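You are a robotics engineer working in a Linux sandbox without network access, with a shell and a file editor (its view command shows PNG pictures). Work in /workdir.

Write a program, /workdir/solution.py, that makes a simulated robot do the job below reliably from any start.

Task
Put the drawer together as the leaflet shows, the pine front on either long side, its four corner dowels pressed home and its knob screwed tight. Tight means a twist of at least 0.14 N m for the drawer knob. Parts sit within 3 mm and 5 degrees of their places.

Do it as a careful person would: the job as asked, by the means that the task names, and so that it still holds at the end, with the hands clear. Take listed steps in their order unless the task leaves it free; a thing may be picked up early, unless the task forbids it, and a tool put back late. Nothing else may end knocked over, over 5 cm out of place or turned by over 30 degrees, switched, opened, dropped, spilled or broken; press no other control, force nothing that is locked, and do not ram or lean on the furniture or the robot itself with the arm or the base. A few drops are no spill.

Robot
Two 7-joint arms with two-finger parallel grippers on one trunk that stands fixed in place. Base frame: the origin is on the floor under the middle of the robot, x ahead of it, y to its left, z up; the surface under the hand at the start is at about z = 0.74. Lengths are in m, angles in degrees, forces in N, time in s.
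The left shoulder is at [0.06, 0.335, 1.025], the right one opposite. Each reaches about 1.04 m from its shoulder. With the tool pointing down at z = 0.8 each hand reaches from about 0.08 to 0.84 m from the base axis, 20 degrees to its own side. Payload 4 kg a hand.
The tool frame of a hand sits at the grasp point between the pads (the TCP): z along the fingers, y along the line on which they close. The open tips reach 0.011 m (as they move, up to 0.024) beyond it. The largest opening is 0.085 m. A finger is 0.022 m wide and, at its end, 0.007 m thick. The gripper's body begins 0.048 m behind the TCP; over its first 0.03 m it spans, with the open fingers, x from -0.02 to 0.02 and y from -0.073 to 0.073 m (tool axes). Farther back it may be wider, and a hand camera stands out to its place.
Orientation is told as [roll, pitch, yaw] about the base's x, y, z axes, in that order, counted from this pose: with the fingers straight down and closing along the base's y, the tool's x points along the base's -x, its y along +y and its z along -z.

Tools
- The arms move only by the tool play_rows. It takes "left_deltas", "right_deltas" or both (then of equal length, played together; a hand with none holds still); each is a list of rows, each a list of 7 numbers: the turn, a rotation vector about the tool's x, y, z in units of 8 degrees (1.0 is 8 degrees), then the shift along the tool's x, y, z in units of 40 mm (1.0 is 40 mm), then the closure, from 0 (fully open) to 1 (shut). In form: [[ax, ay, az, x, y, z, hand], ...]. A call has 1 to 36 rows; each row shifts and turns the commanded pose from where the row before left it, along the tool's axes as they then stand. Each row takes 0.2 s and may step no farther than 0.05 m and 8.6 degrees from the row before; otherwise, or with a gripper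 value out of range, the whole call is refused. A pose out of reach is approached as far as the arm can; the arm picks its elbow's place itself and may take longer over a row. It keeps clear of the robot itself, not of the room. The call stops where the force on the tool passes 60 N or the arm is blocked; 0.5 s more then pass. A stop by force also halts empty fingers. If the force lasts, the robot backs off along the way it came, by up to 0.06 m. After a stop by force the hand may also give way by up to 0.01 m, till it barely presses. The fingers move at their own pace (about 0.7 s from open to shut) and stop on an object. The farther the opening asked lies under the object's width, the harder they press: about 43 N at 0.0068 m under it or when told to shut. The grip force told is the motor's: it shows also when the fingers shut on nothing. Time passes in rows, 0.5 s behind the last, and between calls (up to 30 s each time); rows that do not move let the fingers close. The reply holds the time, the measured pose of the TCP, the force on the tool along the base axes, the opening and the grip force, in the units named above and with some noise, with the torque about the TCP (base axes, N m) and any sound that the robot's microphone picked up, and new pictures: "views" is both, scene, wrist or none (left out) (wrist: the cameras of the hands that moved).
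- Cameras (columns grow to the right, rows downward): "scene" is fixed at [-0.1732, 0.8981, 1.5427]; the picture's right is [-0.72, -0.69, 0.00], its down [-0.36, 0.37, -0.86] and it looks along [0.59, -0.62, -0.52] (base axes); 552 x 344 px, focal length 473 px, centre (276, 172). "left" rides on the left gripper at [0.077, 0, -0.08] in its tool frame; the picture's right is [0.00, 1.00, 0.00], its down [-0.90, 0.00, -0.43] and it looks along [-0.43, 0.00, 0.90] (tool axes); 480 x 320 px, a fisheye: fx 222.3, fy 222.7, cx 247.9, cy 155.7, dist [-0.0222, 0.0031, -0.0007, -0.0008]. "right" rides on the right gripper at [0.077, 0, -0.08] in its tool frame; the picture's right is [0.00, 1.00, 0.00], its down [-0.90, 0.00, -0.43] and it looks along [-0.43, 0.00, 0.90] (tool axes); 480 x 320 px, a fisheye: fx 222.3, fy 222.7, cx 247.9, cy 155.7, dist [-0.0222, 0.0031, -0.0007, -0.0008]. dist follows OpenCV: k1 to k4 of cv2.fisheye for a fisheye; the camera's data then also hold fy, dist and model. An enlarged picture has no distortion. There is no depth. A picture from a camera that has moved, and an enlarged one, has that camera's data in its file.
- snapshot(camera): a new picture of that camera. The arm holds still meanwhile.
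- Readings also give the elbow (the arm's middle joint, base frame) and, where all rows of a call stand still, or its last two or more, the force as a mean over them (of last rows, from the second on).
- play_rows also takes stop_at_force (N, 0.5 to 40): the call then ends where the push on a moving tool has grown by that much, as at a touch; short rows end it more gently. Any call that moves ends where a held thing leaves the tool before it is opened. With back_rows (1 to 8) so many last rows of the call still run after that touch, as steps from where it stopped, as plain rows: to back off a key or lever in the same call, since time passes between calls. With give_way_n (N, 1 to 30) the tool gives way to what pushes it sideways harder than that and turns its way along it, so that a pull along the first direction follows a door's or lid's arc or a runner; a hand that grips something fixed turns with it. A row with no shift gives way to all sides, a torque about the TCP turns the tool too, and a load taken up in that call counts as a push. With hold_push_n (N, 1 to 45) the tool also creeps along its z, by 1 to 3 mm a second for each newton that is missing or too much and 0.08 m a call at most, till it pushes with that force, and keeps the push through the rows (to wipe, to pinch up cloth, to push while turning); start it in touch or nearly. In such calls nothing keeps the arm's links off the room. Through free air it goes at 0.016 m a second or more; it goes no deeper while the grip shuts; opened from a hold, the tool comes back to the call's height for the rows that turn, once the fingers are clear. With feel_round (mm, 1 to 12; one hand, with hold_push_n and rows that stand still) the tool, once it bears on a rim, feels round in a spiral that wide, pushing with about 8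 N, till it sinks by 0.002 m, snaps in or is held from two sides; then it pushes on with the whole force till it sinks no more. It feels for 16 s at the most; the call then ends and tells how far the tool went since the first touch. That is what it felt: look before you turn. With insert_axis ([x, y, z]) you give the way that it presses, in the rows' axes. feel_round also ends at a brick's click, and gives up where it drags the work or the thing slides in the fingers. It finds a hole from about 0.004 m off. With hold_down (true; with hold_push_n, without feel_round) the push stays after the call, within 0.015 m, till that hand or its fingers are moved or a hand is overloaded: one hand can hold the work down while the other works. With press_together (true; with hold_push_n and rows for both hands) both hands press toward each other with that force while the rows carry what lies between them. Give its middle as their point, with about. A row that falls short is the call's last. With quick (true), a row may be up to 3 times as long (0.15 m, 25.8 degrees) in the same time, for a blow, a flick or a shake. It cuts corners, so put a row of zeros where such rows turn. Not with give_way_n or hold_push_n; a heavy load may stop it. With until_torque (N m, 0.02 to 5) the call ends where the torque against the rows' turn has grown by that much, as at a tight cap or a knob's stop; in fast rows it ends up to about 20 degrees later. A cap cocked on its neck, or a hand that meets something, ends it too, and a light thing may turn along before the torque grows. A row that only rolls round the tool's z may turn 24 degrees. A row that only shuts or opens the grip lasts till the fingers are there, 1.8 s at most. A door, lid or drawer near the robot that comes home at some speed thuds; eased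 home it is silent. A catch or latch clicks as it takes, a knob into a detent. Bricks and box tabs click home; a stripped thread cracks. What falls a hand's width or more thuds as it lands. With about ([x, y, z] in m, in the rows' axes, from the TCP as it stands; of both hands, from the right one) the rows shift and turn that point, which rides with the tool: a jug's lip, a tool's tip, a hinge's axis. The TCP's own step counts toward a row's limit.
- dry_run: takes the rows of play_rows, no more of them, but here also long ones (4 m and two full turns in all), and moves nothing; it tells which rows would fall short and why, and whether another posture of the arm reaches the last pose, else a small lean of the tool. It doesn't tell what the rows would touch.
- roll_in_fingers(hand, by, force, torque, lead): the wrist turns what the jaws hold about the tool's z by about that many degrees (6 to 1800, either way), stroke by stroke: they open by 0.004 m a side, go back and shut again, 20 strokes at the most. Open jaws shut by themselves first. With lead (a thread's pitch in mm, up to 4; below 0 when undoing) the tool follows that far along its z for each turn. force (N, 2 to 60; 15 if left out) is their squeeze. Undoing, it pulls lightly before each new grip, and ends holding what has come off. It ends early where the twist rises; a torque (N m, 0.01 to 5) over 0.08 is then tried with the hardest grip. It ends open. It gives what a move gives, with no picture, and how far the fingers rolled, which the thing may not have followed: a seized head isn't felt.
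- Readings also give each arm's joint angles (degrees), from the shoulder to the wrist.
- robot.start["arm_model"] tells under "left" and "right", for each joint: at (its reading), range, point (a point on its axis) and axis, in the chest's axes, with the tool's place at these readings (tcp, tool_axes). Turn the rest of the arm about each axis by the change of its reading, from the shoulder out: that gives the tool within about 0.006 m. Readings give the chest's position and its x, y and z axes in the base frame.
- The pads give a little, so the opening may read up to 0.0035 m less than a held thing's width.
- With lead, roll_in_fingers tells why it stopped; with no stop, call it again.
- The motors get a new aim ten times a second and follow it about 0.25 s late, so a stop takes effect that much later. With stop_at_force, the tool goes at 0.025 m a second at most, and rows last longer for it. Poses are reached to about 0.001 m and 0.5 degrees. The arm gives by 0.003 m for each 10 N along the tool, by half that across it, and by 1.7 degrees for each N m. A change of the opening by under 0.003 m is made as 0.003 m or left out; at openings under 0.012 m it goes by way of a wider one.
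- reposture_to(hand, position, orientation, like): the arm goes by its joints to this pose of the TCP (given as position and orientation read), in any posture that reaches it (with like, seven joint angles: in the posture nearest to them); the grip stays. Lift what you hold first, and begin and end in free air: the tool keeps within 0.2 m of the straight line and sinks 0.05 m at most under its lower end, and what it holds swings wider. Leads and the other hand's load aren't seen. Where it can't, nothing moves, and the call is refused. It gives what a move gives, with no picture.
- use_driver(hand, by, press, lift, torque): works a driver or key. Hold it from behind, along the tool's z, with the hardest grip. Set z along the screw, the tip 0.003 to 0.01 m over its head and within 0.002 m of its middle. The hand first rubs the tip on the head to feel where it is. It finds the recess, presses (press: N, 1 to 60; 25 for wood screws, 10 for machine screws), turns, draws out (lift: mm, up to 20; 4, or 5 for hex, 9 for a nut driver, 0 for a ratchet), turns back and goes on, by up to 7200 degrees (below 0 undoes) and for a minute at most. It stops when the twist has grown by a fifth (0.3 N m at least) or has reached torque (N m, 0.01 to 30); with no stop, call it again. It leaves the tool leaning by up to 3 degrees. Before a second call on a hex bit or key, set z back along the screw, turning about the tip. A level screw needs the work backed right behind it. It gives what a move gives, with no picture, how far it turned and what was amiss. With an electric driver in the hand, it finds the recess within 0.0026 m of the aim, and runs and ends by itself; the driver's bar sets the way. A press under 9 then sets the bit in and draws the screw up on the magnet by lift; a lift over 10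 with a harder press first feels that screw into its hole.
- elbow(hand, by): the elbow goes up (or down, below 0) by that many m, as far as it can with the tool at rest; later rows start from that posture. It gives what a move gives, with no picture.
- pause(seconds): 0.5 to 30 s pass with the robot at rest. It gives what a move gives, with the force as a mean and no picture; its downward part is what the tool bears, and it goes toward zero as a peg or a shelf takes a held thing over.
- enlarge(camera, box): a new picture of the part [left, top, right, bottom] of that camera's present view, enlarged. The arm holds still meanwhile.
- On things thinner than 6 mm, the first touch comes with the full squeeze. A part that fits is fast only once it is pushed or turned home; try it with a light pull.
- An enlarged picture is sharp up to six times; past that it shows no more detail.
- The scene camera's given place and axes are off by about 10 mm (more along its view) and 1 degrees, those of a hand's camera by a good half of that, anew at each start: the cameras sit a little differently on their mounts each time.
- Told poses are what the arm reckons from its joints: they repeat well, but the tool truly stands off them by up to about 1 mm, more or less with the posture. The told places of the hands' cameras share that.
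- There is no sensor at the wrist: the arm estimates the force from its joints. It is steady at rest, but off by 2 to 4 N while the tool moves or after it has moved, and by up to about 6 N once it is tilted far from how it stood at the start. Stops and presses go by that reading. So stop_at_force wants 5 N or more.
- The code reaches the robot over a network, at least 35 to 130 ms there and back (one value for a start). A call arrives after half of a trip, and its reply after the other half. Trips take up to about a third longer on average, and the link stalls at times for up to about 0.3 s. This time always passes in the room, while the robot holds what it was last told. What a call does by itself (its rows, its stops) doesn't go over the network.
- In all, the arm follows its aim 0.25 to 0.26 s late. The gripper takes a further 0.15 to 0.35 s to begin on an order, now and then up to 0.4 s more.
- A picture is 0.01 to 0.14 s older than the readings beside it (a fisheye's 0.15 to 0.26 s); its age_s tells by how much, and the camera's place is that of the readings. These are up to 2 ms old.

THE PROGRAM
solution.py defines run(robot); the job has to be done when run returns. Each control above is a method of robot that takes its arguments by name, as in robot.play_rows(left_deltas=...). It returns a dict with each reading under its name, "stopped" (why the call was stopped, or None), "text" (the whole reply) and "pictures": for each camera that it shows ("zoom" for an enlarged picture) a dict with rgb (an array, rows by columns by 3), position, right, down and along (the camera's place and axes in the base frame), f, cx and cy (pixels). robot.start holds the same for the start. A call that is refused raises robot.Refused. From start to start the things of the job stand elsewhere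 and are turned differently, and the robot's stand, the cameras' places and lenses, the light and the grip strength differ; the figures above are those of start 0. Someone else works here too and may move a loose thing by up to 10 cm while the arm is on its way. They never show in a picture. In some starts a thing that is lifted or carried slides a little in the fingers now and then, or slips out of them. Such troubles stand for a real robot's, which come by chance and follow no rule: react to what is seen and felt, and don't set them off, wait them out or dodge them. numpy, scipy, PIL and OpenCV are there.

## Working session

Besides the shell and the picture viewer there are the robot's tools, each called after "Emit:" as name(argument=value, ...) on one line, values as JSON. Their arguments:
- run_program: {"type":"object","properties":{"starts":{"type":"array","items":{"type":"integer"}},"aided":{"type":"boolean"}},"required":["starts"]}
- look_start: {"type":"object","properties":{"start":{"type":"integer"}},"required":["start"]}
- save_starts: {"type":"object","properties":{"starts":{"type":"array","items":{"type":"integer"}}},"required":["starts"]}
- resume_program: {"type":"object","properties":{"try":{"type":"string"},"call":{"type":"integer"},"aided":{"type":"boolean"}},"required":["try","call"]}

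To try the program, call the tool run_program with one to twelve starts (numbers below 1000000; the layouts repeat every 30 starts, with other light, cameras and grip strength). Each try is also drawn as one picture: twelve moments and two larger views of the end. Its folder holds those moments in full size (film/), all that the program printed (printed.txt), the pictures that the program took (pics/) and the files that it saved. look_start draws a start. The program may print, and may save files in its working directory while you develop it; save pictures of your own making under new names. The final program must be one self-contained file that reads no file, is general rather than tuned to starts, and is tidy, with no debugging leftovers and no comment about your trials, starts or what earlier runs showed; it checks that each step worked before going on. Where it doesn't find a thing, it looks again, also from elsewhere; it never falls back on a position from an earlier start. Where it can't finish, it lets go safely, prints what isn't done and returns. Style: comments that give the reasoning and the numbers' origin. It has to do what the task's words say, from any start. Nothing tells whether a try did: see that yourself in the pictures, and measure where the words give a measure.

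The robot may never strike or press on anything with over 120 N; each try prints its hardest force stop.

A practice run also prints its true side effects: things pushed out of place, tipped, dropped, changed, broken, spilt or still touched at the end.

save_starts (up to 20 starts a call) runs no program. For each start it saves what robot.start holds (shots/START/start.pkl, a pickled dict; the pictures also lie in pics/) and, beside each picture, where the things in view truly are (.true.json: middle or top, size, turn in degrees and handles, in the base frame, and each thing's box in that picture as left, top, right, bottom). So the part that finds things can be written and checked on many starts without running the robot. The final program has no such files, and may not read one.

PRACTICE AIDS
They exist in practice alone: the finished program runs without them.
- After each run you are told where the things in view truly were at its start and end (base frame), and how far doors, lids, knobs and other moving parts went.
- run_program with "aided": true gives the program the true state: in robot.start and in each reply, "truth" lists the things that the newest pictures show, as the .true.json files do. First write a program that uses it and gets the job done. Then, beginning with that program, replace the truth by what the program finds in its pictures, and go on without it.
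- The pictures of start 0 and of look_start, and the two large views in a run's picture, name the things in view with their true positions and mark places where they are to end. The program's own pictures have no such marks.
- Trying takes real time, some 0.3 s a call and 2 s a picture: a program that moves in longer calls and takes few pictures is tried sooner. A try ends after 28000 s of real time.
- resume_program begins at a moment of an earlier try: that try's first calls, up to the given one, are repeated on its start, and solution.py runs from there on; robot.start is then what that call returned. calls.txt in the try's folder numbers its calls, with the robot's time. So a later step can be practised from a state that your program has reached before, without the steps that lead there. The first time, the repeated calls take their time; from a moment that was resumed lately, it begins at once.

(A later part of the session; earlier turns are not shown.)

View /workdir/pics/m1.png

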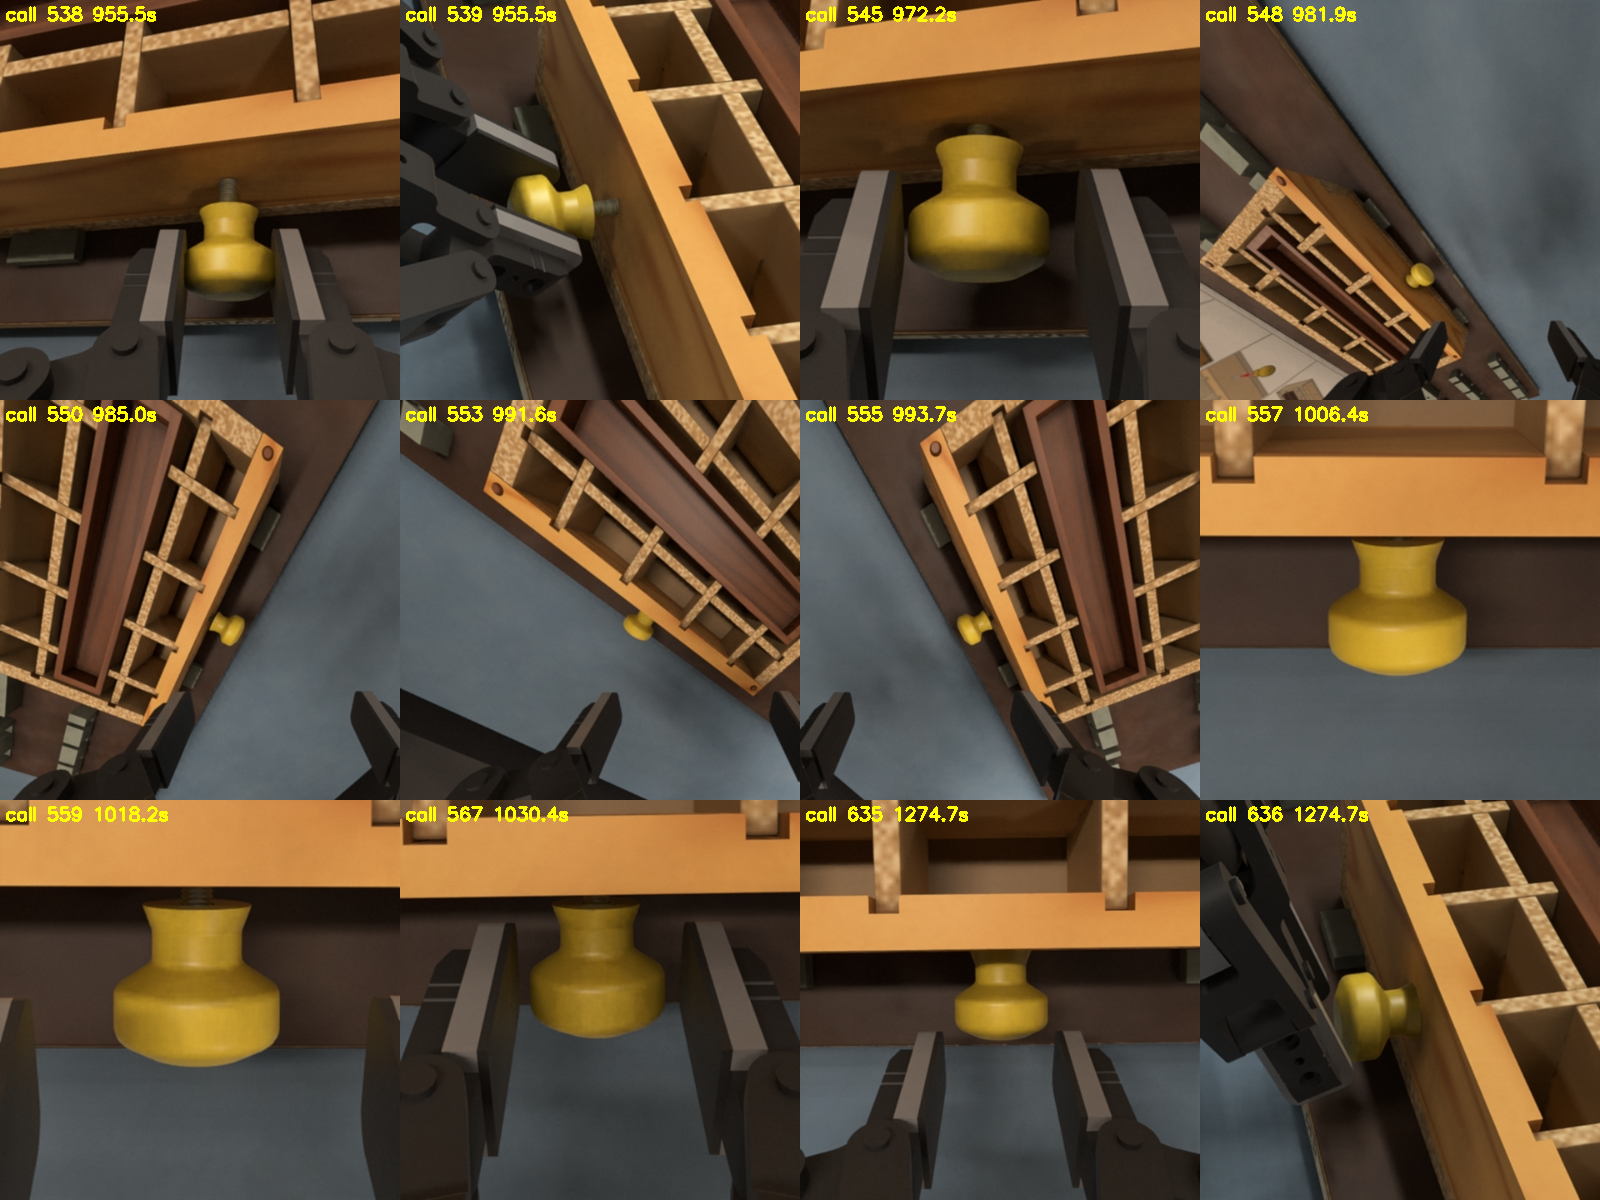

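```bash
cd /workdir && cmp solution.py runs/050_start260/solution.py && echo identical; grep -nEi "truth|debug|trial|start [0-9]|run [0-9]|open\(|pickle|imwrite|todo" solution.py; grep -c "left the tool" runs/050_start*/printed.txt; grep -L "The drawer is assembled" runs/050_start*/printed.txt
```

```text
identical
936:def strokes_into_open(part, rest, hands):
1730:        strokes = list(strokes_into_open(part, rest, self.hands))
1731:        strokes += [(cost + 3, stroke) for cost, stroke in strokes_into_open(part, self.ground(part, knob), self.hands)]
runs/050_start241/printed.txt:0
runs/050_start242/printed.txt:3
runs/050_start244/printed.txt:1
runs/050_start246/printed.txt:1
runs/050_start247/printed.txt:0
runs/050_start249/printed.txt:0
runs/050_start253/printed.txt:0
runs/050_start255/printed.txt:0
runs/050_start256/printed.txt:0
runs/050_start260/printed.txt:2
runs/050_start265/printed.txt:1
runs/050_start267/printed.txt:0
```

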